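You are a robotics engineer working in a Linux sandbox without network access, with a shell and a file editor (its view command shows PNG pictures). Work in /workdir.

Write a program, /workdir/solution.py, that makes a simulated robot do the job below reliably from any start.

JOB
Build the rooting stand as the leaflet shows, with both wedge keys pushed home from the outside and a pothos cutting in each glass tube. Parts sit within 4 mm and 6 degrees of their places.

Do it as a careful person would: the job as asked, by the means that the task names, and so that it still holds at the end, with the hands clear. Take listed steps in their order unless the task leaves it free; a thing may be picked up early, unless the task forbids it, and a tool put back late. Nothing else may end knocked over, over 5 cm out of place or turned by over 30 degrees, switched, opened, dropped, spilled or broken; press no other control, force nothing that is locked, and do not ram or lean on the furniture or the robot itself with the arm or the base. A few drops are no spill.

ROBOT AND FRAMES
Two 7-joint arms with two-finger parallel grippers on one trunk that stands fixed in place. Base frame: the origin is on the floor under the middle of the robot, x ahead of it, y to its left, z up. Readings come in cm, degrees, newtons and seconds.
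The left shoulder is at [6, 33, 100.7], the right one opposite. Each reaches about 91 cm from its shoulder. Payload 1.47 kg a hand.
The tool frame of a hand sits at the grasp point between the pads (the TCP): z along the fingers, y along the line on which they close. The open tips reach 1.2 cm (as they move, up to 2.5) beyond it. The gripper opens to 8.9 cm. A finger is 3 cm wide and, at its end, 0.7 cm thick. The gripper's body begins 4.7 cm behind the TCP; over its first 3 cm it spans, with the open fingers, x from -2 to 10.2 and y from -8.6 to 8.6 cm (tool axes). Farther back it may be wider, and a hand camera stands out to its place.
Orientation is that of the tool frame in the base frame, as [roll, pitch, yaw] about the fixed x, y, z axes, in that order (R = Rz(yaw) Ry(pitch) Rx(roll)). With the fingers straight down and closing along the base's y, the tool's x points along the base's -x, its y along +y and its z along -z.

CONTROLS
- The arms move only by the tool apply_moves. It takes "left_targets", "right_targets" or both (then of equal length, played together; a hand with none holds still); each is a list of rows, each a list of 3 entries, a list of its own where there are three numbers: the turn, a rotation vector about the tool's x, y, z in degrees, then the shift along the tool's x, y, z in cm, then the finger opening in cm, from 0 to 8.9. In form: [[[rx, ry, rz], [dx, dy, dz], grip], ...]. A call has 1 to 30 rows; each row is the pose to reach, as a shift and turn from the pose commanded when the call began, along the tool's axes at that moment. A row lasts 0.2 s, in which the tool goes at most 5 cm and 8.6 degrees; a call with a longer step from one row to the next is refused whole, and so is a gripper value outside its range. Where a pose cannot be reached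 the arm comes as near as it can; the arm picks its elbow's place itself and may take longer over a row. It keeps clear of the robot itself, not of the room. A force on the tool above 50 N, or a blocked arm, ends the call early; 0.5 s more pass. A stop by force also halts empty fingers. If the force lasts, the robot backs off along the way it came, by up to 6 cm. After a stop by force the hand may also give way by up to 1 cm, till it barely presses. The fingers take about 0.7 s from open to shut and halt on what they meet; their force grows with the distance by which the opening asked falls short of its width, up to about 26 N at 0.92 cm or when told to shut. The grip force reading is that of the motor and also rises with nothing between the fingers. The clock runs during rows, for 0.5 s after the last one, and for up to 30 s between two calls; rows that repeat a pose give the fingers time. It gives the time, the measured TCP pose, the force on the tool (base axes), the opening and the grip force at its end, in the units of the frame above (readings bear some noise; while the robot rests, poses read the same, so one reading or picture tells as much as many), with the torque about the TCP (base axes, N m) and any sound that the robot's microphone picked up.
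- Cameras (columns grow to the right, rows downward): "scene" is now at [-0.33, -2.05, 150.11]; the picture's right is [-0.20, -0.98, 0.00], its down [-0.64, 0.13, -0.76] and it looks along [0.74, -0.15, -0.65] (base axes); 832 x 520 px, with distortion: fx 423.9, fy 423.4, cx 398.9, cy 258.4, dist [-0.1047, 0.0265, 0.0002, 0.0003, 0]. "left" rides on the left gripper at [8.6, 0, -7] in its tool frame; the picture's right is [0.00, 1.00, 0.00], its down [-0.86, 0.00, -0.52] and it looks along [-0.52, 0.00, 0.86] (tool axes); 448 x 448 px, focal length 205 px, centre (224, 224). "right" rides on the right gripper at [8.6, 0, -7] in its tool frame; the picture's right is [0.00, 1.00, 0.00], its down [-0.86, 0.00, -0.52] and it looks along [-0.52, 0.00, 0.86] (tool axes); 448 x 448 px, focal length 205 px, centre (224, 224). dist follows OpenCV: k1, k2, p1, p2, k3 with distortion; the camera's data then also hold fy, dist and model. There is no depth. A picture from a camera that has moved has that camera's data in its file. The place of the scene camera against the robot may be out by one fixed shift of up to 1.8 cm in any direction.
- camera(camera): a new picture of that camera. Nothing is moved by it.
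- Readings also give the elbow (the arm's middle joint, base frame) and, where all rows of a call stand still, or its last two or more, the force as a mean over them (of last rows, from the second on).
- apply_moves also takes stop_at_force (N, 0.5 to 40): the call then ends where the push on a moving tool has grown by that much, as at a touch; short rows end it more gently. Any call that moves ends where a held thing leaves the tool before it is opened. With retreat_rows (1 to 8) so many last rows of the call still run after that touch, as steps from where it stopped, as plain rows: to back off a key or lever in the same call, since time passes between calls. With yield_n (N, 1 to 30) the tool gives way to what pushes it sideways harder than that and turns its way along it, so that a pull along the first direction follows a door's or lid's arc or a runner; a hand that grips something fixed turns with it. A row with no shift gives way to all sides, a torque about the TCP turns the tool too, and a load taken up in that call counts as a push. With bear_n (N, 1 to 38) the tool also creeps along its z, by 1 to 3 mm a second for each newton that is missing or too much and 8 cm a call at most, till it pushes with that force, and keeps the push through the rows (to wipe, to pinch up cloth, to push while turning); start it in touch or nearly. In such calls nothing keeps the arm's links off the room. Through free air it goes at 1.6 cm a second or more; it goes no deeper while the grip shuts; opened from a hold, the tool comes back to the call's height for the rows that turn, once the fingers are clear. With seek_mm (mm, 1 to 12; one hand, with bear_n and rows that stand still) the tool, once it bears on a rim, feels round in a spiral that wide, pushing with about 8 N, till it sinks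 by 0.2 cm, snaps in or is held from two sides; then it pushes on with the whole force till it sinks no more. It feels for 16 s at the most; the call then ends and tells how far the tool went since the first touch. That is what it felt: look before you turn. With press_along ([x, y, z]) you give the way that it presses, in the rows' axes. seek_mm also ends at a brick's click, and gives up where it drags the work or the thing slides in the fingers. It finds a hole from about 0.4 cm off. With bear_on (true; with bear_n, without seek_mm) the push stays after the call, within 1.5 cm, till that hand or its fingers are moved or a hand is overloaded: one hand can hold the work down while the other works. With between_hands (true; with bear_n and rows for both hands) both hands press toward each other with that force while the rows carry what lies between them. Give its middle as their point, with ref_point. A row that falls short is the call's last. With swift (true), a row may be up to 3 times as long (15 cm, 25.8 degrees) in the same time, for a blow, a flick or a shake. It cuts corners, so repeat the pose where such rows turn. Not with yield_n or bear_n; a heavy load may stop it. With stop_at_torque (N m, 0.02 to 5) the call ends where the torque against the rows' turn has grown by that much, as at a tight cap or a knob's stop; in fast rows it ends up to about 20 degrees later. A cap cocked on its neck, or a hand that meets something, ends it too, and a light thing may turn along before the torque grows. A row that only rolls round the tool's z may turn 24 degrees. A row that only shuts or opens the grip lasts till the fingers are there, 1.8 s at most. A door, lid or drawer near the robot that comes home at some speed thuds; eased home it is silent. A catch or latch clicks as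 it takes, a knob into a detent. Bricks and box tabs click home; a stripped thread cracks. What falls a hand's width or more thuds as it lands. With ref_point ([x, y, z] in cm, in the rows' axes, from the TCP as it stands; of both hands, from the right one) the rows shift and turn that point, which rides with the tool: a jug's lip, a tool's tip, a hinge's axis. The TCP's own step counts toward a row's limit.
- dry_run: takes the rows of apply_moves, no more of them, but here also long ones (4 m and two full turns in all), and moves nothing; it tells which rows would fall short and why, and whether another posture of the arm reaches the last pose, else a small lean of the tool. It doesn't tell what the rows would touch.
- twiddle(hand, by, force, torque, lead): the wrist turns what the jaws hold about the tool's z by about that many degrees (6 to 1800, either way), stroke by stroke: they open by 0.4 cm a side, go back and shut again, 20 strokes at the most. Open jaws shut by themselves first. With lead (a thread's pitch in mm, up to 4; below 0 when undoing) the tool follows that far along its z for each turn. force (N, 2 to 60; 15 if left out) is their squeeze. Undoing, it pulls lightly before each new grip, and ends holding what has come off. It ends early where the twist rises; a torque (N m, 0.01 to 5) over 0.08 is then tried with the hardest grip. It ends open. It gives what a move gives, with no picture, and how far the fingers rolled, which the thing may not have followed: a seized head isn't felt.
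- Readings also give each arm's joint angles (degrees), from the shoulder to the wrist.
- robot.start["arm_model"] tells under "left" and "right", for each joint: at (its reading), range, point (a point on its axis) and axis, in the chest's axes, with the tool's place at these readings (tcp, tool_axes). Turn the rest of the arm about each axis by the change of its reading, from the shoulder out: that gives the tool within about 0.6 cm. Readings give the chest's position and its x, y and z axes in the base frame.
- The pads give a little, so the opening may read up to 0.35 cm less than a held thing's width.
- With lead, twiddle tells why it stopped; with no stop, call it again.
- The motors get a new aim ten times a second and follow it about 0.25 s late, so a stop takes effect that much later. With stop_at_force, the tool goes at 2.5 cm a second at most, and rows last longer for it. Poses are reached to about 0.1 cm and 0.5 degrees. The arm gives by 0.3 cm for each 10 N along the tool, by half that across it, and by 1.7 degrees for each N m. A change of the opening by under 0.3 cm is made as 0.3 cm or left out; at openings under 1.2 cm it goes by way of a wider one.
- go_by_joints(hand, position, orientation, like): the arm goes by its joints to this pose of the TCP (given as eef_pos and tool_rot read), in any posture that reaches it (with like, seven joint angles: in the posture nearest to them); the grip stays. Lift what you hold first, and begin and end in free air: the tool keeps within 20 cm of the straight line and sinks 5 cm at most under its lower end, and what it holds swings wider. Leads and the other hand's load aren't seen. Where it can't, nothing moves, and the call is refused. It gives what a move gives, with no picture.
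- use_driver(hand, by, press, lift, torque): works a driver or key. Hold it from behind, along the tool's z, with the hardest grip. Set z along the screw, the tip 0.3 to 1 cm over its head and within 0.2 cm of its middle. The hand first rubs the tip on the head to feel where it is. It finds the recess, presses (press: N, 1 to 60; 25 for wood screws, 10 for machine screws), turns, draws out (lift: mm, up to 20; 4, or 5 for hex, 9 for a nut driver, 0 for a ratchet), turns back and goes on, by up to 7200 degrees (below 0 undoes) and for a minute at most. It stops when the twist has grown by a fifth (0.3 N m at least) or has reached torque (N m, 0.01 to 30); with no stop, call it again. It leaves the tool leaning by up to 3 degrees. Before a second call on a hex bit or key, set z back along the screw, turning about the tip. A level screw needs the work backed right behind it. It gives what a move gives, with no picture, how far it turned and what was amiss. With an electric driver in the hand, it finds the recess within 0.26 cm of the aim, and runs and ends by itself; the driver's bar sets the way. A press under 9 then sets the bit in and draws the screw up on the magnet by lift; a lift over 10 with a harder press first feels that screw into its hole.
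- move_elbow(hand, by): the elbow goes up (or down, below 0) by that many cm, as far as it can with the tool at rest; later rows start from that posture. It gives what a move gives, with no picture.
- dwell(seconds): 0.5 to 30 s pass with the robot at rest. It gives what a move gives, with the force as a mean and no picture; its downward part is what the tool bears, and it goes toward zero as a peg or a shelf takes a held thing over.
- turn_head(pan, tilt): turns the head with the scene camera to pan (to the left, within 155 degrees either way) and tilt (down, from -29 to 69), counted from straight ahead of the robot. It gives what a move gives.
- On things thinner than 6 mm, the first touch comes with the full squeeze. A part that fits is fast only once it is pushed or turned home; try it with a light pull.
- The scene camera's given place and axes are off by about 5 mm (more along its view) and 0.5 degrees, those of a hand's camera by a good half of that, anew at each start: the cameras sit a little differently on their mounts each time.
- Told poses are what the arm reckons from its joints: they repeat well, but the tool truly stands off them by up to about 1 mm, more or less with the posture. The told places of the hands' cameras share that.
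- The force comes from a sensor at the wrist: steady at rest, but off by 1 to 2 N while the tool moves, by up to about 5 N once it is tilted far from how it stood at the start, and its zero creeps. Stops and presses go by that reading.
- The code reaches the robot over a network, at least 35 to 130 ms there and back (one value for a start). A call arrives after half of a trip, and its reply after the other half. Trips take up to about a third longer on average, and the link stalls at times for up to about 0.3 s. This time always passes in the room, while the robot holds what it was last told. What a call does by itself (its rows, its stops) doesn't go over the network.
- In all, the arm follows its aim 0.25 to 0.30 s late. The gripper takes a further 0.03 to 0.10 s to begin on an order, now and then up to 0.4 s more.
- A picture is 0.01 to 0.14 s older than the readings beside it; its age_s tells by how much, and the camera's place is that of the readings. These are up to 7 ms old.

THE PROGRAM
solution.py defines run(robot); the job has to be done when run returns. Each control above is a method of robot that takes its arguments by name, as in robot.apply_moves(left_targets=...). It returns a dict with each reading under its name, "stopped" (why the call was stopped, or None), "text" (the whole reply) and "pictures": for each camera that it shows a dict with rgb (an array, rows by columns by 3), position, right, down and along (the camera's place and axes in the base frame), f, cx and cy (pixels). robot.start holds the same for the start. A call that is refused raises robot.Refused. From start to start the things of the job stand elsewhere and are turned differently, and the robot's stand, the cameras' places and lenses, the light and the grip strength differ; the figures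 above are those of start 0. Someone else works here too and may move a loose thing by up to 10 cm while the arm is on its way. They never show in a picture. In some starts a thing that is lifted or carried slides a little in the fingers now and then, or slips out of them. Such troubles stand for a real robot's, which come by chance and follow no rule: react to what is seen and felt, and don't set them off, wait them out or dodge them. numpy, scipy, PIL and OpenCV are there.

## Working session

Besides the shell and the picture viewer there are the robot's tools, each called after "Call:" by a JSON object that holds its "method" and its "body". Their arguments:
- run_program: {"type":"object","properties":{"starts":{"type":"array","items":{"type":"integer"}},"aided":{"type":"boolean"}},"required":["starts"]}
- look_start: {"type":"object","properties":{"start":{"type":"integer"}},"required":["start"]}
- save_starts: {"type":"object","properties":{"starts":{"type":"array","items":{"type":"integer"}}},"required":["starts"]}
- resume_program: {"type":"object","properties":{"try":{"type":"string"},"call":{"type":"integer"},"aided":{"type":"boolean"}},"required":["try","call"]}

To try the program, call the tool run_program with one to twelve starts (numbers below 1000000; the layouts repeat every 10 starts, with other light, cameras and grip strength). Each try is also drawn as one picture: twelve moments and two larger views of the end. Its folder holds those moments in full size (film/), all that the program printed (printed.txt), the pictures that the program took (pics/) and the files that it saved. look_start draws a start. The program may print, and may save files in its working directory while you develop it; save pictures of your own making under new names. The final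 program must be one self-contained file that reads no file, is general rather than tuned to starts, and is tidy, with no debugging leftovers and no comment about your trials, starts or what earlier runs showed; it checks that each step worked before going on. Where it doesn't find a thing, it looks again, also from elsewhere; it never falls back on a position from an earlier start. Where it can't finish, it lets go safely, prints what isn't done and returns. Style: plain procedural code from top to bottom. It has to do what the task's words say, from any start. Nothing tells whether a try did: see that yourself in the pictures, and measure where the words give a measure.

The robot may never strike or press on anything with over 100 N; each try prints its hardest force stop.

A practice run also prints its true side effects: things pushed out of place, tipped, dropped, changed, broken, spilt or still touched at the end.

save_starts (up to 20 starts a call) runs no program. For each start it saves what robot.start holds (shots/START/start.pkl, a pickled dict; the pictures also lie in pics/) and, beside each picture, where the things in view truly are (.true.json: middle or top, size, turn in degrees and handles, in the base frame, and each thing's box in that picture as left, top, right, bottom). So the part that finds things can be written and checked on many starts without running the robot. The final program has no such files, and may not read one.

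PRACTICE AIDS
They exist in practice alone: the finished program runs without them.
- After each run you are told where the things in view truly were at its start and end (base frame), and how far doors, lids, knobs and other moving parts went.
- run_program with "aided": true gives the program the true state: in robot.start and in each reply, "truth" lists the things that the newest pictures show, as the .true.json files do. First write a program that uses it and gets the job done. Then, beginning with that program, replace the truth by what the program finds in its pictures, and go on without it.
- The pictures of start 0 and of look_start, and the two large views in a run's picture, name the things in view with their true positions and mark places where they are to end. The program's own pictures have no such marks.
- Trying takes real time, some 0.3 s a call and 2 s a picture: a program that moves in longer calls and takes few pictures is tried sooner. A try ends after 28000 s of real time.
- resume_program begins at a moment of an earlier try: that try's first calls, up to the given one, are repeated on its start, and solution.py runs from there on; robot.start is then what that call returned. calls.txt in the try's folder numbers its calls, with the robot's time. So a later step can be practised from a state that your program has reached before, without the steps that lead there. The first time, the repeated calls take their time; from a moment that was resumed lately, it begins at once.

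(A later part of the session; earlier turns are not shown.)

Call:
{"method": "run_program", "body": {"starts": [21,22,23,24,25,26,28,29], "aided": true}}

```text
start 21: the program ran to its end; ended at 31 s after 22 calls; force stops 0; side effects: none; picture: runs/006_start21/film.png
truly, at the start (base frame, cm): stand base middle [69.9, 2.5, 75.2], turned -93.0 degrees; stepped upright middle [72.9, 36.0, 81.7], turned -86.0 degrees; wedge key middle [65.8, 21.3, 75.2], turned -114.0 degrees; stepped upright middle [73.3, 30.4, 81.7], turned -86.0 degrees; wedge key middle [63.0, 28.8, 75.2], turned 106.0 degrees; wide rail middle [55.1, 8.9, 74.7], turned -86.0 degrees; long rail middle [79.2, 6.4, 74.7], turned -90.0 degrees; glass tube middle [62.2, -18.9, 81.3], turned -85.0 degrees; pothos cutting middle [59.4, -27.4, 82.4], turned -24.0 degrees; glass tube middle [67.6, -18.5, 81.3], turned -85.0 degrees; pothos cutting middle [64.8, -27.8, 82.4], turned 16.0 degrees; glass tube middle [73.0, -18.0, 81.3], turned -85.0 degrees; pothos cutting middle [70.2, -28.1, 82.4], turned -9.0 degrees; glass tube middle [78.4, -17.6, 81.3], turned -85.0 degrees; pothos cutting middle [75.6, -28.5, 82.4], turned 6.0 degrees; cutting holder middle [67.5, -28.0, 77.7], turned -94.0 degrees
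truly, at the end (base frame, cm): stand base middle [69.9, 2.5, 75.2], turned -93.0 degrees; stepped upright middle [72.9, 36.0, 81.7], turned -86.0 degrees; wedge key middle [65.8, 21.3, 75.2], turned -114.0 degrees; stepped upright middle [73.3, 30.4, 81.7], turned -86.0 degrees; wedge key middle [63.0, 28.8, 75.2], turned 106.0 degrees; wide rail middle [55.1, 8.9, 74.7], turned -86.0 degrees; long rail middle [79.2, 6.4, 74.7], turned -90.0 degrees; glass tube middle [62.2, -18.9, 81.3], turned -85.0 degrees; pothos cutting middle [59.4, -27.4, 82.4], turned -24.0 degrees; glass tube middle [67.6, -18.5, 81.3], turned -85.0 degrees; pothos cutting middle [64.8, -27.8, 82.4], turned 16.0 degrees; glass tube middle [73.0, -18.0, 81.3], turned -85.0 degrees; pothos cutting middle [70.2, -28.1, 82.4], turned -9.0 degrees; glass tube middle [78.4, -17.6, 81.3], turned -85.0 degrees; pothos cutting middle [75.6, -28.5, 82.4], turned 6.0 degrees; cutting holder middle [67.5, -28.0, 77.7], turned -94.0 degrees

start 22: the program ran to its end; ended at 31 s after 23 calls; force stops 0; side effects: none; picture: runs/006_start22/film.png
truly, at the start (base frame, cm): stand base middle [70.3, 4.9, 75.2], turned -99.0 degrees; stepped upright middle [71.3, 33.9, 81.7], turned -91.0 degrees; wedge key middle [56.8, 27.0, 75.2], turned -78.0 degrees; stepped upright middle [71.2, 28.3, 81.7], turned -91.0 degrees; wedge key middle [64.6, 35.8, 75.2], turned 91.0 degrees; wide rail middle [55.0, 8.4, 74.7], turned -90.0 degrees; long rail middle [81.0, 4.0, 74.7], turned -90.0 degrees; glass tube middle [55.8, -18.5, 81.3], turned -77.0 degrees; pothos cutting middle [58.7, -26.3, 82.4], turned -27.0 degrees; glass tube middle [61.1, -17.3, 81.3], turned -77.0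 degrees; pothos cutting middle [64.0, -27.0, 82.4], turned 13.0 degrees; glass tube middle [66.3, -16.0, 81.3], turned -77.0 degrees; pothos cutting middle [69.4, -27.7, 82.4], turned -12.0 degrees; glass tube middle [71.6, -14.7, 81.3], turned -77.0 degrees; pothos cutting middle [74.7, -28.4, 82.4], turned 3.0 degrees; brown box right front ear middle [54.9, -61.3, 74.1], turned to -0.0 degrees (shut 90.0, open 0.0)
truly, at the end (base frame, cm): stand base middle [70.3, 4.9, 75.2], turned -99.0 degrees; stepped upright middle [71.3, 33.9, 81.7], turned -91.0 degrees; wedge key middle [56.8, 27.0, 75.2], turned -78.0 degrees; stepped upright middle [71.2, 28.3, 81.7], turned -91.0 degrees; wedge key middle [64.6, 35.8, 75.2], turned 91.0 degrees; wide rail middle [55.0, 8.4, 74.7], turned -90.0 degrees; long rail middle [81.0, 4.0, 74.7], turned -90.0 degrees; glass tube middle [55.8, -18.5, 81.3], turned -77.0 degrees; pothos cutting middle [58.7, -26.3, 82.4], turned -27.0 degrees; glass tube middle [61.1, -17.3, 81.3], turned -77.0 degrees; pothos cutting middle [64.0, -27.0, 82.4], turned 13.0 degrees; glass tube middle [66.3, -16.0, 81.3], turned -77.0 degrees; pothos cutting middle [69.4, -27.7, 82.4], turned -12.0 degrees; glass tube middle [71.6, -14.7, 81.3], turned -77.0 degrees; pothos cutting middle [74.7, -28.4, 82.4], turned 3.0 degrees; cutting holder middle [66.7, -27.3, 77.7], turned -97.0 degrees
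truly, parts that move: brown box right front ear turns from 90 (shut) to 0 (open) degrees: -0 at the start, -0 to -0 on the way, -0 at the end

start 23: the program ran to its end; ended at 33 s after 24 calls; force stops 0; side effects: none; picture: runs/006_start23/film.png
truly, at the start (base frame, cm): stand base middle [69.8, 4.5, 75.2], turned -93.0 degrees; stepped upright middle [70.3, 34.7, 81.7], turned -70.0 degrees; wedge key middle [59.3, 23.7, 75.2], turned -83.0 degrees; stepped upright middle [72.2, 29.4, 81.7], turned -70.0 degrees; wedge key middle [62.2, 36.2, 75.2], turned 118.0 degrees; wide rail middle [55.2, 6.1, 74.7], turned -100.0 degrees; long rail middle [81.3, 5.7, 74.7], turned -88.0 degrees; glass tube middle [52.6, -16.8, 81.3], turned -89.0 degrees; pothos cutting middle [60.2, -30.1, 82.4], turned -24.0 degrees; glass tube middle [58.0, -16.7, 81.3], turned -89.0 degrees; pothos cutting middle [65.6, -30.4, 82.4], turned 16.0 degrees; glass tube middle [63.4, -16.6, 81.3], turned -89.0 degrees; pothos cutting middle [71.0, -30.8, 82.4], turned -9.0 degrees; glass tube middle [68.8, -16.5, 81.3], turned -89.0 degrees; pothos cutting middle [76.4, -31.2, 82.4], turned 6.0 degrees; brown box right front ear middle [54.9, -61.3, 74.1], turned to -0.0 degrees (shut 90.0, open 0.0)
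truly, at the end (base frame, cm): stand base middle [69.8, 4.5, 75.2], turned -93.0 degrees; stepped upright middle [70.3, 34.7, 81.7], turned -70.0 degrees; wedge key middle [59.3, 23.7, 75.2], turned -83.0 degrees; stepped upright middle [72.2, 29.4, 81.7], turned -70.0 degrees; wedge key middle [62.2, 36.2, 75.2], turned 118.0 degrees; wide rail middle [55.2, 6.1, 74.7], turned -100.0 degrees; long rail middle [81.3, 5.7, 74.7], turned -88.0 degrees; glass tube middle [52.6, -16.8, 81.3], turned -89.0 degrees; pothos cutting middle [60.2, -30.1, 82.4], turned -24.0 degrees; glass tube middle [58.0, -16.7, 81.3], turned -89.0 degrees; pothos cutting middle [65.6, -30.4, 82.4], turned 16.0 degrees; glass tube middle [63.4, -16.6, 81.3], turned -89.0 degrees; pothos cutting middle [71.0, -30.8, 82.4], turned -9.0 degrees; glass tube middle [68.8, -16.5, 81.3], turned -89.0 degrees; pothos cutting middle [76.4, -31.2, 82.4], turned 6.0 degrees; cutting holder middle [68.3, -30.6, 77.7], turned -94.0 degrees
truly, parts that move: brown box right front ear turns from 90 (shut) to 0 (open) degrees: -0 at the start, -0 to -0 on the way, -0 at the end

start 24: the program ran to its end; ended at 32 s after 22 calls; force stops 0; side effects: none; picture: runs/006_start24/film.png
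truly, at the start (base frame, cm): stand base middle [70.2, 3.8, 75.2], turned -99.0 degrees; stepped upright middle [72.1, 34.4, 81.7], turned -95.0 degrees; wedge key middle [57.1, 27.6, 75.2], turned -118.0 degrees; stepped upright middle [71.5, 28.8, 81.7], turned -95.0 degrees; wedge key middle [53.0, 25.8, 75.2], turned 95.0 degrees; wide rail middle [58.1, 6.6, 74.7], turned -86.0 degrees; long rail middle [81.9, -2.3, 74.7], turned -90.0 degrees; glass tube middle [56.8, -19.3, 81.3], turned -84.0 degrees; pothos cutting middle [53.4, -29.5, 82.4], turned -19.0 degrees; glass tube middle [62.2, -18.7, 81.3], turned -84.0 degrees; pothos cutting middle [58.8, -29.5, 82.4], turned 21.0 degrees; glass tube middle [67.6, -18.2, 81.3], turned -84.0 degrees; pothos cutting middle [64.2, -29.4, 82.4], turned -4.0 degrees; glass tube middle [72.9, -17.6, 81.3], turned -84.0 degrees; pothos cutting middle [69.6, -29.3, 82.4], turned 11.0 degrees; brown box right front ear middle [54.9, -61.3, 74.1], turned to -0.0 degrees (shut 90.0, open 0.0)
truly, at the end (base frame, cm): stand base middle [70.2, 3.8, 75.2], turned -99.0 degrees; stepped upright middle [72.1, 34.4, 81.7], turned -95.0 degrees; wedge key middle [57.1, 27.6, 75.2], turned -118.0 degrees; stepped upright middle [71.5, 28.8, 81.7], turned -95.0 degrees; wedge key middle [53.0, 25.8, 75.2], turned 95.0 degrees; wide rail middle [58.1, 6.6, 74.7], turned -86.0 degrees; long rail middle [81.9, -2.3, 74.7], turned -90.0 degrees; glass tube middle [56.8, -19.3, 81.3], turned -84.0 degrees; pothos cutting middle [53.4, -29.5, 82.4], turned -19.0 degrees; glass tube middle [62.2, -18.7, 81.3], turned -84.0 degrees; pothos cutting middle [58.8, -29.5, 82.4], turned 21.0 degrees; glass tube middle [67.6, -18.2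, 81.3], turned -84.0 degrees; pothos cutting middle [64.2, -29.4, 82.4], turned -4.0 degrees; glass tube middle [72.9, -17.6, 81.3], turned -84.0 degrees; pothos cutting middle [69.6, -29.3, 82.4], turned 11.0 degrees; cutting holder middle [61.5, -29.4, 77.7], turned -89.0 degrees
truly, parts that move: brown box right front ear turns from 90 (shut) to 0 (open) degrees: -0 at the start, -0 to -0 on the way, -0 at the end

start 25: the program ran to its end; ended at 33 s after 23 calls; force stops 0; side effects: none; picture: runs/006_start25/film.png
truly, at the start (base frame, cm): stand base middle [70.2, 5.9, 75.2], turned -89.0 degrees; stepped upright middle [69.1, 32.1, 81.7], turned -81.0 degrees; wedge key middle [56.2, 26.8, 75.2], turned -108.0 degrees; stepped upright middle [69.9, 26.6, 81.7], turned -81.0 degrees; wedge key middle [60.4, 23.6, 75.2], turned 87.0 degrees; wide rail middle [56.8, 5.7, 74.7], turned -93.0 degrees; long rail middle [81.2, 8.2, 74.7], turned -95.0 degrees; glass tube middle [56.1, -14.2, 81.3], turned -104.0 degrees; pothos cutting middle [64.1, -29.3, 82.4], turned -34.0 degrees; glass tube middle [61.3, -15.6, 81.3], turned -104.0 degrees; pothos cutting middle [69.3, -30.6, 82.4], turned 6.0 degrees; glass tube middle [66.5, -16.9, 81.3], turned -104.0 degrees; pothos cutting middle [74.6, -31.9, 82.4], turned -19.0 degrees; glass tube middle [71.8, -18.3, 81.3], turned -104.0 degrees; pothos cutting middle [79.8, -33.2, 82.4], turned -4.0 degrees; brown box right front ear middle [54.9, -61.3, 74.1], turned to -0.0 degrees (shut 90.0, open 0.0)
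truly, at the end (base frame, cm): stand base middle [70.2, 5.9, 75.2], turned -89.0 degrees; stepped upright middle [69.1, 32.1, 81.7], turned -81.0 degrees; wedge key middle [56.2, 26.8, 75.2], turned -108.0 degrees; stepped upright middle [69.9, 26.6, 81.7], turned -81.0 degrees; wedge key middle [60.4, 23.6, 75.2], turned 87.0 degrees; wide rail middle [56.8, 5.7, 74.7], turned -93.0 degrees; long rail middle [81.2, 8.2, 74.7], turned -95.0 degrees; glass tube middle [56.1, -14.2, 81.3], turned -104.0 degrees; pothos cutting middle [64.1, -29.3, 82.4], turned -34.0 degrees; glass tube middle [61.3, -15.6, 81.3], turned -104.0 degrees; pothos cutting middle [69.3, -30.6, 82.4], turned 6.0 degrees; glass tube middle [66.5, -16.9, 81.3], turned -104.0 degrees; pothos cutting middle [74.6, -31.9, 82.4], turned -19.0 degrees; glass tube middle [71.8, -18.3, 81.3], turned -104.0 degrees; pothos cutting middle [79.8, -33.2, 82.4], turned -4.0 degrees; cutting holder middle [72.0, -31.2, 77.7], turned -104.0 degrees
truly, parts that move: brown box right front ear turns from 90 (shut) to 0 (open) degrees: -0 at the start, -0 to -0 on the way, -0 at the end

start 26: the program ran to its end; ended at 34 s after 22 calls; force stops 0; side effects: none; picture: runs/006_start26/film.png
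truly, at the start (base frame, cm): stand base middle [71.2, 7.3, 75.2], turned -87.0 degrees; stepped upright middle [71.6, 32.0, 81.7], turned -86.0 degrees; wedge key middle [54.5, 24.6, 75.2], turned -95.0 degrees; stepped upright middle [71.9, 26.4, 81.7], turned -86.0 degrees; wedge key middle [63.0, 36.0, 75.2], turned 55.0 degrees; wide rail middle [57.6, 3.1, 74.7], turned -96.0 degrees; long rail middle [81.8, 4.3, 74.7], turned -91.0 degrees; glass tube middle [57.0, -16.0, 81.3], turned -93.0 degrees; pothos cutting middle [61.3, -31.4, 82.4], turned 2.0 degrees; glass tube middle [62.3, -16.3, 81.3], turned -93.0 degrees; pothos cutting middle [66.3, -29.4, 82.4], turned 42.0 degrees; glass tube middle [67.7, -16.6, 81.3], turned -93.0 degrees; pothos cutting middle [71.3, -27.3, 82.4], turned 17.0 degrees; glass tube middle [73.1, -16.9, 81.3], turned -93.0 degrees; pothos cutting middle [76.3, -25.3, 82.4], turned 32.0 degrees; brown box right front ear middle [54.9, -61.3, 74.1], turned to -0.0 degrees (shut 90.0, open 0.0)
truly, at the end (base frame, cm): stand base middle [71.2, 7.3, 75.2], turned -87.0 degrees; stepped upright middle [71.6, 32.0, 81.7], turned -86.0 degrees; wedge key middle [54.5, 24.6, 75.2], turned -95.0 degrees; stepped upright middle [71.9, 26.4, 81.7], turned -86.0 degrees; wedge key middle [63.0, 36.0, 75.2], turned 55.0 degrees; wide rail middle [57.6, 3.1, 74.7], turned -96.0 degrees; long rail middle [81.8, 4.3, 74.7], turned -91.0 degrees; glass tube middle [57.0, -16.0, 81.3], turned -93.0 degrees; pothos cutting middle [61.3, -31.4, 82.4], turned 2.0 degrees; glass tube middle [62.3, -16.3, 81.3], turned -93.0 degrees; pothos cutting middle [66.3, -29.4, 82.4], turned 42.0 degrees; glass tube middle [67.7, -16.6, 81.3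], turned -93.0 degrees; pothos cutting middle [71.3, -27.3, 82.4], turned 17.0 degrees; glass tube middle [73.1, -16.9, 81.3], turned -93.0 degrees; pothos cutting middle [76.3, -25.3, 82.4], turned 32.0 degrees; cutting holder middle [68.8, -28.3, 77.7], turned -68.0 degrees
truly, parts that move: brown box right front ear turns from 90 (shut) to 0 (open) degrees: -0 at the start, -0 to -0 on the way, -0 at the end

start 28: the program ran to its end; ended at 29 s after 22 calls; force stops 0; side effects: none; picture: runs/006_start28/film.png
truly, at the start (base frame, cm): stand base middle [69.2, 2.0, 75.2], turned -88.0 degrees; stepped upright middle [73.3, 35.0, 81.7], turned -88.0 degrees; wedge key middle [68.5, 22.1, 75.2], turned -73.0 degrees; stepped upright middle [73.5, 29.4, 81.7], turned -88.0 degrees; wedge key middle [61.1, 19.7, 75.2], turned 87.0 degrees; wide rail middle [58.2, 1.6, 74.7], turned -85.0 degrees; long rail middle [80.7, 3.3, 74.7], turned -89.0 degrees; glass tube middle [55.8, -18.9, 81.3], turned -91.0 degrees; pothos cutting middle [64.7, -28.1, 82.4], turned -23.0 degrees; glass tube middle [61.2, -19.0, 81.3], turned -91.0 degrees; pothos cutting middle [70.1, -28.4, 82.4], turned 17.0 degrees; glass tube middle [66.6, -19.0, 81.3], turned -91.0 degrees; pothos cutting middle [75.5, -28.6, 82.4], turned -8.0 degrees; glass tube middle [72.0, -19.1, 81.3], turned -91.0 degrees; pothos cutting middle [80.8, -28.9, 82.4], turned 7.0 degrees; brown box right front ear middle [54.9, -61.3, 74.1], turned to -0.0 degrees (shut 90.0, open 0.0)
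truly, at the end (base frame, cm): stand base middle [69.2, 2.0, 75.2], turned -88.0 degrees; stepped upright middle [73.3, 35.0, 81.7], turned -88.0 degrees; wedge key middle [68.5, 22.1, 75.2], turned -73.0 degrees; stepped upright middle [73.5, 29.4, 81.7], turned -88.0 degrees; wedge key middle [61.1, 19.7, 75.2], turned 87.0 degrees; wide rail middle [58.2, 1.6, 74.7], turned -85.0 degrees; long rail middle [80.7, 3.3, 74.7], turned -89.0 degrees; glass tube middle [55.8, -18.9, 81.3], turned -91.0 degrees; pothos cutting middle [64.7, -28.1, 82.4], turned -23.0 degrees; glass tube middle [61.2, -19.0, 81.3], turned -91.0 degrees; pothos cutting middle [70.1, -28.4, 82.4], turned 17.0 degrees; glass tube middle [66.6, -19.0, 81.3], turned -91.0 degrees; pothos cutting middle [75.5, -28.6, 82.4], turned -8.0 degrees; glass tube middle [72.0, -19.1, 81.3], turned -91.0 degrees; pothos cutting middle [80.8, -28.9, 82.4], turned 7.0 degrees; tube holder middle [63.9, -19.0, 75.5], turned -91.0 degrees
truly, parts that move: brown box right front ear turns from 90 (shut) to 0 (open) degrees: -0 at the start, -0 to -0 on the way, -0 at the end

start 29: the program ran to its end; ended at 34 s after 22 calls; force stops 0; side effects: none; picture: runs/006_start29/film.png
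truly, at the start (base frame, cm): stand base middle [71.8, 8.3, 75.2], turned -89.0 degrees; stepped upright middle [78.7, 33.4, 81.7], turned -120.0 degrees; wedge key middle [56.2, 26.1, 75.2], turned -123.0 degrees; stepped upright middle [75.8, 28.6, 81.7], turned -120.0 degrees; wedge key middle [51.9, 19.0, 75.2], turned 78.0 degrees; wide rail middle [60.0, 4.2, 74.7], turned -83.0 degrees; long rail middle [81.7, -1.8, 74.7], turned -90.0 degrees; glass tube middle [57.4, -14.1, 81.3], turned -89.0 degrees; pothos cutting middle [58.5, -28.6, 82.4], turned -11.0 degrees; glass tube middle [62.8, -14.0, 81.3], turned -89.0 degrees; pothos cutting middle [63.8, -27.7, 82.4], turned 29.0 degrees; glass tube middle [68.2, -13.9, 81.3], turned -89.0 degrees; pothos cutting middle [69.1, -26.9, 82.4], turned 4.0 degrees; glass tube middle [73.6, -13.8, 81.3], turned -89.0 degrees; pothos cutting middle [74.5, -26.0, 82.4], turned 19.0 degrees; brown box right front ear middle [54.9, -61.3, 74.1], turned to -0.0 degrees (shut 90.0, open 0.0)
truly, at the end (base frame, cm): stand base middle [71.8, 8.3, 75.2], turned -89.0 degrees; stepped upright middle [78.7, 33.4, 81.7], turned -120.0 degrees; wedge key middle [56.2, 26.1, 75.2], turned -123.0 degrees; stepped upright middle [75.8, 28.6, 81.7], turned -120.0 degrees; wedge key middle [51.9, 19.0, 75.2], turned 78.0 degrees; wide rail middle [60.0, 4.2, 74.7], turned -83.0 degrees; long rail middle [81.7, -1.8, 74.7], turned -90.0 degrees; glass tube middle [57.4, -14.1, 81.3], turned -89.0 degrees; pothos cutting middle [58.5, -28.6, 82.4], turned -11.0 degrees; glass tube middle [62.8, -14.0, 81.3], turned -89.0 degrees; pothos cutting middle [63.8, -27.7, 82.4], turned 29.0 degrees; glass tube middle [68.2,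 -13.9, 81.3], turned -89.0 degrees; pothos cutting middle [69.1, -26.9, 82.4], turned 4.0 degrees; glass tube middle [73.6, -13.8, 81.3], turned -89.0 degrees; pothos cutting middle [74.5, -26.0, 82.4], turned 19.0 degrees; cutting holder middle [66.5, -27.3, 77.7], turned -81.0 degrees
truly, parts that move: brown box right front ear turns from 90 (shut) to 0 (open) degrees: -0 at the start, -0 to -0 on the way, -0 at the end
```

```bash
cd /workdir && ls -la . src dev runs && wc -l src/* dev/*.py
```

```text
.:
total 64
drwxr-xr-x  9 agent agent  4096 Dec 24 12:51 .
drwxr-xr-x 22 root  root   4096 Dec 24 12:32 ..
drwxr-xr-x  2 agent agent  4096 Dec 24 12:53 dev
drwxr-xr-x  2 agent agent  4096 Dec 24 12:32 pics
drwxr-xr-x 16 agent agent  4096 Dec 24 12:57 runs
drwxr-xr-x 22 agent agent  4096 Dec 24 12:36 shots
-rw-r--r--  1 agent agent 23763 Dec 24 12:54 solution.py
drwxr-xr-x  2 agent agent  4096 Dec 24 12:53 src
drwxr-xr-x  3 agent agent  4096 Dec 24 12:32 start0
drwxr-xr-x  2 agent agent  4096 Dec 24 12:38 view

dev:
total 40
drwxr-xr-x 2 agent agent 4096 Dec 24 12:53 .
drwxr-xr-x 9 agent agent 4096 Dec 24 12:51 ..
-rw-r--r-- 1 agent agent 5023 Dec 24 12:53 dev0.py
-rw-r--r-- 1 agent agent 4621 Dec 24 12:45 explore_lib.py
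-rw-r--r-- 1 agent agent 1891 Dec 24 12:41 kin.py
-rw-r--r-- 1 agent agent  712 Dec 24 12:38 mont.py
-rw-r--r-- 1 agent agent 1172 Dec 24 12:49 rect.py
-rw-r--r-- 1 agent agent  931 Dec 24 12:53 t_survey.py

runs:
total 64
drwxr-xr-x 16 agent agent 4096 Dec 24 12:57 .
drwxr-xr-x  9 agent agent 4096 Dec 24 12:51 ..
drwxr-xr-x  4 agent agent 4096 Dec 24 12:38 002_start10
drwxr-xr-x  4 agent agent 4096 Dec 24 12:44 003_start10
drwxr-xr-x  4 agent agent 4096 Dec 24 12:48 004_start10
drwxr-xr-x  4 agent agent 4096 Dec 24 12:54 005_start20
drwxr-xr-x  4 agent agent 4096 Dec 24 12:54 005_start21
drwxr-xr-x  4 agent agent 4096 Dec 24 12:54 005_start22
drwxr-xr-x  4 agent agent 4096 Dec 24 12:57 006_start21
drwxr-xr-x  4 agent agent 4096 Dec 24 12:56 006_start22
drwxr-xr-x  4 agent agent 4096 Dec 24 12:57 006_start23
drwxr-xr-x  4 agent agent 4096 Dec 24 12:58 006_start24
drwxr-xr-x  4 agent agent 4096 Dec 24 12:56 006_start25
drwxr-xr-x  4 agent agent 4096 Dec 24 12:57 006_start26
drwxr-xr-x  4 agent agent 4096 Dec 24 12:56 006_start28
drwxr-xr-x  4 agent agent 4096 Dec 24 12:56 006_start29

src:
total 40
drwxr-xr-x 2 agent agent  4096 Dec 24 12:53 .
drwxr-xr-x 9 agent agent  4096 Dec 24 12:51 ..
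-rw-r--r-- 1 agent agent  2607 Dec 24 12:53 a_base.py
-rw-r--r-- 1 agent agent  3046 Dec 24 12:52 b_shapes.py
-rw-r--r-- 1 agent agent 10761 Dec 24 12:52 c_vision.py
-rw-r--r-- 1 agent agent  4684 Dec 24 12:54 d_motion.py
-rw-r--r-- 1 agent agent  1734 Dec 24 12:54 z_debug.py
   90 src/a_base.py
   66 src/b_shapes.py
  210 src/c_vision.py
  113 src/d_motion.py
   28 src/z_debug.py
   80 dev/dev0.py
  106 dev/explore_lib.py
   33 dev/kin.py
   18 dev/mont.py
   20 dev/rect.py
   19 dev/t_survey.py
  783 total
```

```bash
cd /workdir && cat src/a_base.py src/b_shapes.py src/c_vision.py
```

```text
"""Builds the rooting stand: uprights, two rails, wedge keys, glass tubes and cuttings.

Lengths are in cm and angles in degrees. Poses are 4 x 4 matrices in the base frame.
"""
import cv2
import numpy as np
from scipy.optimize import least_squares
from scipy.spatial.transform import Rotation

UP = np.array([0.0, 0.0, 1.0])
HANDS = ("left", "right")
FULL_OPEN = 8.9

S = {}          # the robot, its last readings and what has been learnt about the cameras
THINGS = {}     # name -> shape, pose, and the hand that holds it (its pose is then in the tool frame)


class Trouble(Exception):
    """A step did not go as planned."""


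# ---------------------------------------------------------------- poses

def turn(vector):
    return cv2.Rodrigues(np.radians(np.asarray(vector, float)))[0]


def turn_of(R):
    return Rotation.from_matrix(R).as_rotvec(degrees=True)


def frame(p=(0, 0, 0), R=None):
    T = np.eye(4)
    T[:3, 3] = p
    if R is not None:
        T[:3, :3] = R
    return T


def flat(x, y, z, yaw):
    return frame((x, y, z), turn((0, 0, yaw)))


def inverse(T):
    return frame(-T[:3, :3].T @ T[:3, 3], T[:3, :3].T)


def apply(T, points):
    return np.asarray(points, float) @ T[:3, :3].T + T[:3, 3]


def shifted(T, by):
    return frame(T[:3, 3] + by, T[:3, :3])


def nudged(T, step, about=(0, 0, 0)):
    """T after a shift and a turn (six numbers) in its own axes, round a point of its own."""
    R, about = turn(step[3:]), np.asarray(about, float)
    return T @ frame(step[:3] + about - R @ about, R)


def unit(v):
    v = np.asarray(v, float)
    return v / (np.linalg.norm(v, axis=-1, keepdims=True) + 1e-12)


def wrap(angle, period=360.0):
    return (angle + period / 2) % period - period / 2


def heading(v):
    return float(np.degrees(np.arctan2(v[1], v[0])))


def angle_between(a, b):
    return float(np.degrees(np.arccos(np.clip(unit(a) @ unit(b), -1, 1))))


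def tool_axes(azimuth, tilt):
    """Fingers down, then swung out towards the azimuth by the tilt, with the camera on the upper side."""
    return turn((0, 0, azimuth)) @ turn((0, -tilt, 0)) @ np.diag([1.0, -1.0, -1.0])


SHOULDER = {"left": np.array([6.0, 33.0, 100.7]), "right": np.array([6.0, -33.0, 100.7])}
HAND_CAMERA = frame((8.62, 0, -7.0), turn((0, -31.2, 0)) @ turn((0, 0, 90)))
PIXEL_SHIFT = -0.5
EDGE_NOISE = 0.5                                                   # pixels
WOBBLE = np.array([0.04, 0.04, 0.04, 0.05, 0.05, 0.05])            # of a told camera pose, picture by picture
MOUNT_SLACK = (np.array([0.25, 0.25, 0.25, 0.3, 0.3, 0.3]), np.array([1.2, 1.2, 1.2, 0.5, 0.5, 0.5]))


# ---------------------------------------------------------------- shapes
# Every shape is a set of prisms. Points along their edges are what is matched to the pictures.

CELL = 0.04


def rectangle(half_x, half_y, x=0.0, y=0.0):
    return np.array([(-half_x, -half_y), (half_x, -half_y), (half_x, half_y), (-half_x, half_y)]) + (x, y)


def circle(radius, x=0.0, y=0.0):
    a = np.linspace(0, 2 * np.pi, 24, endpoint=False)
    return radius * np.c_[np.cos(a), np.sin(a)] + (x, y)


def ring_samples(ring, spacing, corner):
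    """Points on a closed line with its direction there; lines of many corners are circles."""
    after, before = np.roll(ring, -1, 0), np.roll(ring, 1, 0)
    if len(ring) >= 24:
        return ring, unit(after - before)
    points, ways = [], []
    for a, b in zip(ring, after):
        length = np.linalg.norm(b - a)
        margin = min(corner, 0.35 * length) / length
        count = max(2, round(length / spacing))
        points += [a + (b - a) * t for t in np.linspace(margin, 1 - margin, count)]
        ways += [unit(b - a)] * count
    return np.array(points), np.array(ways)


def prism(outline, holes, z0, z1, axes=np.eye(3), spacing=0.45, corner=0.25, ribs=False, blind=False):
    """An outline (anticlockwise) with holes, drawn out from z0 to z1 along the last of the axes.

    An edge point holds its place, its direction, the normals of its two faces and the way to its twin
    on the other side of the prism.
    """
    rows = []
    for ring, inner in [(np.asarray(outline, float), False)] + [(h[::-1], True) for h in holes]:
        points, ways = ring_samples(ring, spacing * (0.7 if inner else 1), 0.22 if inner else corner)
        for z, face in ((z1, UP), (z0, -UP))[:1 if inner and blind else 2]:
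            twin = face * (z0 - z1) * (not (inner and blind))
            rows += [np.r_[p, z, w, 0, face, w[1], -w[0], 0, twin] for p, w in zip(points, ways)]
        if ribs:
            for a, b, c in zip(np.roll(ring, 1, 0), ring, np.roll(ring, -1, 0)):
                u, v = unit(b - a), unit(c - b)
                if u[0] * v[1] - u[1] * v[0] > 0.5:
                    rows += [np.r_[b, z, UP, u[1], -u[0], 0, v[1], -v[0], 0, 0, 0, 0]
                             for z in np.linspace(z0, z1, 7)[1:-1]]
    low, high = np.min(outline, 0), np.max(outline, 0)
    mask = np.zeros(np.ceil((high - low) / CELL).astype(int)[::-1] + 1, np.uint8)
    for ring, value in [(outline, 1)] + [(h, 0) for h in holes]:
        cv2.fillPoly(mask, [np.round((ring - low) / CELL).astype(np.int32)], value)
    return dict(edges=np.array(rows).reshape(-1, 5, 3) @ axes.T, axes=axes, mask=mask,
                low=np.r_[low, z0], high=np.r_[high, z1])


def shape(*prisms, **more):
    corners = np.vstack([np.array([p["low"], p["high"]]) @ p["axes"].T for p in prisms])
    return dict(prisms=prisms, edges=np.vstack([p["edges"] for p in prisms]),
                low=corners.min(0), high=corners.max(0), **more)


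def mirrored(half):
    return np.array(half + [(-a, b) for a, b in half[::-1]])


# ---------------------------------------------------------------- pictures

def make_view(camera, picture, readings):
    """A picture with the told place of its camera and the state of both hands."""
    axes = np.c_[picture["right"], picture["down"], picture["along"]]
    u, _, v = np.linalg.svd(axes)
    return dict(camera=camera, image=picture["rgb"].astype(np.float32), told=frame(picture["position"], u @ v),
                f=np.array([picture["f"], picture.get("fy", picture["f"])]),
                centre=np.array([picture["cx"], picture["cy"]]) + PIXEL_SHIFT, dist=picture.get("dist"),
                tool={h: tool_pose(h, readings) for h in HANDS},
                width={h: readings[h + "_grip_width"] for h in HANDS}, wobble=np.zeros(6))


def tool_pose(hand, readings=None):
    readings = readings or S["last"]
    R = Rotation.from_euler("xyz", readings[hand + "_tool_rot"], degrees=True).as_matrix()
    return frame(readings[hand + "_eef_pos"], R)


def camera_pose(view):
    return nudged(view["told"], S["mount"][view["camera"]] + view["wobble"])


def to_pixels(view, local):
    xy = local[..., :2] / np.maximum(local[..., 2:], 0.5)
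    if view["dist"] is not None:
        r2 = np.minimum((xy ** 2).sum(-1, keepdims=True), 2.5)
        xy = xy * (1 + view["dist"][0] * r2 + view["dist"][1] * r2 ** 2)
    return xy * view["f"] + view["centre"]


def project(view, points):
    return to_pixels(view, apply(inverse(camera_pose(view)), points))


def sample(image, pixels, outside=0.0):
    grid = pixels.astype(np.float32).reshape(len(pixels), -1, 2)
    values = cv2.remap(image, grid, None, cv2.INTER_LINEAR, borderValue=outside)
    return values.reshape(pixels.shape[:-1] + image.shape[2:])


def pose_in(view, thing):
    """The pose of a thing in the base frame at the time of a picture."""
    if thing["hand"] is None:
        return thing["T"]
    if thing["hand"] == view["camera"]:
        return nudged(view["told"], view["wobble"]) @ inverse(HAND_CAMERA) @ thing["T"]
    return view["tool"][thing["hand"]] @ thing["T"]


def blocked(solid, T, points, eye):
    """Which of the points a prism with pose T hides from the eye."""
    into = inverse(T @ frame(R=solid["axes"]))
    start = apply(into, points)
    way = apply(into, eye) - start + 1e-9
    a, b = (solid["low"] - start) / way, (solid["high"] - start) / way
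    near, far = np.maximum(np.minimum(a, b).max(1), 0), np.minimum(np.maximum(a, b).min(1), 1)
    hit = near < far
    if hit.any() and solid["mask"] is not None:
        t = near[hit, None] + (far - near)[hit, None] * np.linspace(0.01, 0.99, 16)
        cell = np.round((start[hit, None, :2] + t[..., None] * way[hit, None, :2] - solid["low"][:2]) / CELL)
        cell = np.clip(cell.astype(int), 0, np.array(solid["mask"].shape[::-1]) - 1)
        hit[hit] = solid["mask"][cell[..., 1], cell[..., 0]].any(1)
    return hit


def tip_reach(width):
    """How far the finger tips reach beyond the TCP at an opening."""
    return float(np.interp(width, (0, 1.5, 3, 4.5, 6, 7.5, 8.9), (2.5, 2.53, 2.48, 2.35, 2.1, 1.72, 1.2)))


def hand_boxes(width, grow=0.0):
    """Boxes (low, high) round the fingers, their links and the gripper's body, in the tool frame."""
    tip, half = tip_reach(width), width / 2
    sides = [((-1.6, half, tip - 1.2), (1.6, half + 0.75, tip)),
             ((-1.6, half, tip - 4.2), (1.6, half + 1.15, tip - 1.2)),
             ((-1.6, half + 0.3, tip - 6.0), (1.6, half + 2.4, tip - 3.4)),
             ((-1.6, half + 0.3, -8.5), (1.6, half + 4.2, tip - 5.2))]
    boxes = sides + [((a[0], -b[1], a[2]), (b[0], -a[1], b[2])) for a, b in sides]
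    boxes += [((-3.2, -5.6, -16), (3.2, 5.6, -7.3)), ((-6.5, -2.5, -17), (-3, 2.5, -9.5))]
    return [(np.array(a) - grow, np.array(b) + grow) for a, b in boxes]


def hidden_by_hands(view, points, pixels, grow=0.12):
    height, width = view["image"].shape[:2]
    hidden = (pixels < 4).any(1) | (pixels > (width - 5, height - 5)).any(1)
    if view["camera"] in HANDS:
        hidden |= pixels[:, 1] > 372 + 55 * np.clip((abs(pixels[:, 0] - 224) - 130) / 94, 0, 1) ** 2
    eye = camera_pose(view)[:3, 3]
    for hand in HANDS:
        for low, high in hand_boxes(view["width"][hand], grow):
            hidden |= blocked(dict(low=low, high=high, axes=np.eye(3), mask=None), view["tool"][hand], points, eye)
    return hidden


def visible_edges(view, thing, others):
    """The edge points of a thing (place, direction, in its own frame) that should show in a picture."""
    T, camera = pose_in(view, thing), camera_pose(view)
    point, way, face_a, face_b, twin = thing["shape"]["edges"].transpose(1, 0, 2)
    sight = unit(apply(inverse(T), camera[:3, 3]) - point)
    a, b = (face_a * sight).sum(1), (face_b * sight).sum(1)
    outline = (a > 0) != (b > 0)
    pixel, normal = edge_geometry(view, thing, point, way)[2:4]
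    apart = abs(((project(view, apply(T, point + twin)) - pixel) * normal).sum(1)) + 9 * ~twin.any(1)
    keep = (outline | ((np.minimum(a, b) > 0) & (apart > 3))) & (abs((way * sight).sum(1)) < 0.95)
    world = apply(T, point + 0.06 * (face_a + face_b))
    local = apply(inverse(camera), world)
    keep &= local[:, 2] > 2
    keep &= ~hidden_by_hands(view, world, to_pixels(view, local), thing.get("grow", 0.12))
    for other in [thing] + [o for o in others if o is not thing]:
        for solid in other["shape"]["prisms"]:
            keep[keep] = ~blocked(solid, pose_in(view, other), world[keep], camera[:3, 3])
    return point[keep], way[keep], np.where(outline[keep], 1.0, 0.5)


def edge_geometry(view, thing, point, way):
    """Pixels of edge points, the edges' normals there, and how far each moves along its normal per cm."""
    M = inverse(camera_pose(view)) @ pose_in(view, thing)
    local = apply(M, point)
    pixel = to_pixels(view, local)
    along = unit(to_pixels(view, apply(M, point + 0.01 * way)) - pixel)
    normal = np.c_[-along[:, 1], along[:, 0]]
    slope = np.stack([((to_pixels(view, local + 0.01 * e) - pixel) * normal).sum(1) * 100 for e in np.eye(3)], 1)
    return M, local, pixel, normal, slope


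def nearest_edges(view, pixel, normal, reach):
    """For each pixel, how far along its normal the picture's edge lies, and how strong that edge is."""
    s = np.arange(-reach - 2.5, reach + 2.51, 0.5)
    along = np.c_[normal[:, 1], -normal[:, 0]]
    line = pixel[:, None] + s[:, None] * normal[:, None]
    profile = sum(sample(view["image"], line + k * along[:, None]) for k in (-1, 0, 1)) / 3
    rise = (profile[:, 4:] - profile[:, :-4] + 1.5 * (profile[:, 3:-1] - profile[:, 1:-3])) / 3.5
    strength = np.sqrt((rise ** 2).sum(2) / 3 + 2 * rise.var(2))
    left, middle, right = strength[:, :-2], strength[:, 1:-1], strength[:, 2:]
    s = s[3:-3]
    merit = np.where((middle >= left) & (middle > right), np.sqrt(middle) * np.exp(-(s / reach) ** 2), 0)
    best, rows = merit.argmax(1), np.arange(len(pixel))
    left, middle, right = left[rows, best], middle[rows, best], right[rows, best]
    offset = s[best] + 0.25 * np.clip((left - right) / (left - 2 * middle + right - 1e-6), -1, 1)
    contrast = 100 * middle / (profile[rows, best + 3].mean(1) + 40)
    return offset, np.where(merit[rows, best] > 0, contrast, 0)


def lever(slope, arm):
    """Change of pixel distances with a shift (cm) and a turn (degrees), for points at the given arms."""
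    return np.c_[slope, np.radians(np.cross(arm, slope))]


def fit(views, things, reaches=(3, 2, 1.5, 1.5), mounts=False):
    """Moves the things, within their slack, till their edges lie on the edges in the pictures.

    With mounts, the cameras' places on their mounts are found as well. Each thing gets a "match":
    the share of its edge points that lie on an edge in the pictures.
    """
    cameras = sorted({v["camera"] for v in views})
    start = [t["T"].copy() for t in things]
    slack = [t["slack"] for t in things] + [WOBBLE * (len(views) > 1) for _ in views]
    slack += [MOUNT_SLACK[c == "scene"] * mounts for c in cameras]
    slack = np.concatenate(slack) + 1e-5
    x = np.concatenate([np.zeros(6 * (len(things) + len(views)))] + [S["mount"][c] * mounts for c in cameras])
    others = things + [t for t in THINGS.values() if t["name"] not in [u["name"] for u in things]]
    for view in views:
        view["wobble"] = np.zeros(6)
    seen = {}
    for round_, reach in enumerate(reaches):
        rows, offsets, weights, owner = [], [], [], []
        for j, view in enumerate(views):
            for i, thing in enumerate(things):
                if round_ in (0, 2):
                    seen[i, j] = visible_edges(view, thing, others)
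                point, way, trust = seen[i, j]
                if len(point) < 3:
                    continue
                M, local, pixel, normal, slope = edge_geometry(view, thing, point, way)
                offset, contrast = nearest_edges(view, pixel, normal, reach)
                J = np.zeros((len(point), len(x) // 6, 6))
                J[:, i] = lever(slope @ M[:3, :3], point - thing.get("pivot", 0))
                J[:, len(things) + j] = -lever(slope, local) * (thing["hand"] != view["camera"])
                J[:, len(things) + len(views) + cameras.index(view["camera"])] = -lever(slope, local)
                rows.append(J.reshape(len(point), -1))
                offsets.append(offset)
                weights.append(trust * np.clip((contrast - 1.5) / 4, 0, 1))
                owner.append(np.full(len(point), i))
        if not rows:
            for thing in things:
                thing["match"], thing["count"] = 0.0, 0
            return
        J, offset, weight, owner = np.vstack(rows), *map(np.concatenate, (offsets, weights, owner))
        step = np.zeros(len(x))
        for scale in reach * np.array([0.8, 0.5, 0.3, 0.25]):
            w = weight / (1 + ((offset - J @ step) / scale) ** 2) ** 2 / EDGE_NOISE ** 2
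            H = J.T @ (J * w[:, None]) + np.diag(slack ** -2.0)
            step = np.linalg.solve(H, J.T @ (w * offset) - x / slack ** 2)
        x += step
        blocks = x.reshape(-1, 6)
        for i, thing in enumerate(things):
            thing["T"] = nudged(start[i], blocks[i], thing.get("pivot", (0, 0, 0)))
        for j, view in enumerate(views):
            view["wobble"] = blocks[len(things) + j].copy()
        for k, camera in enumerate(cameras * mounts):
            S["mount"][camera] = blocks[len(things) + len(views) + k].copy()
    good = (abs(offset - J @ step) < 0.7) & (weight > 0.1)
    spread = np.sqrt(np.diag(np.linalg.inv(H))).reshape(-1, 6)
    for i, thing in enumerate(things):
        thing["count"] = int((owner == i).sum())
        thing["match"] = float(good[owner == i].sum() / max(thing["count"], 1))
        thing["spread"] = spread[i]
```

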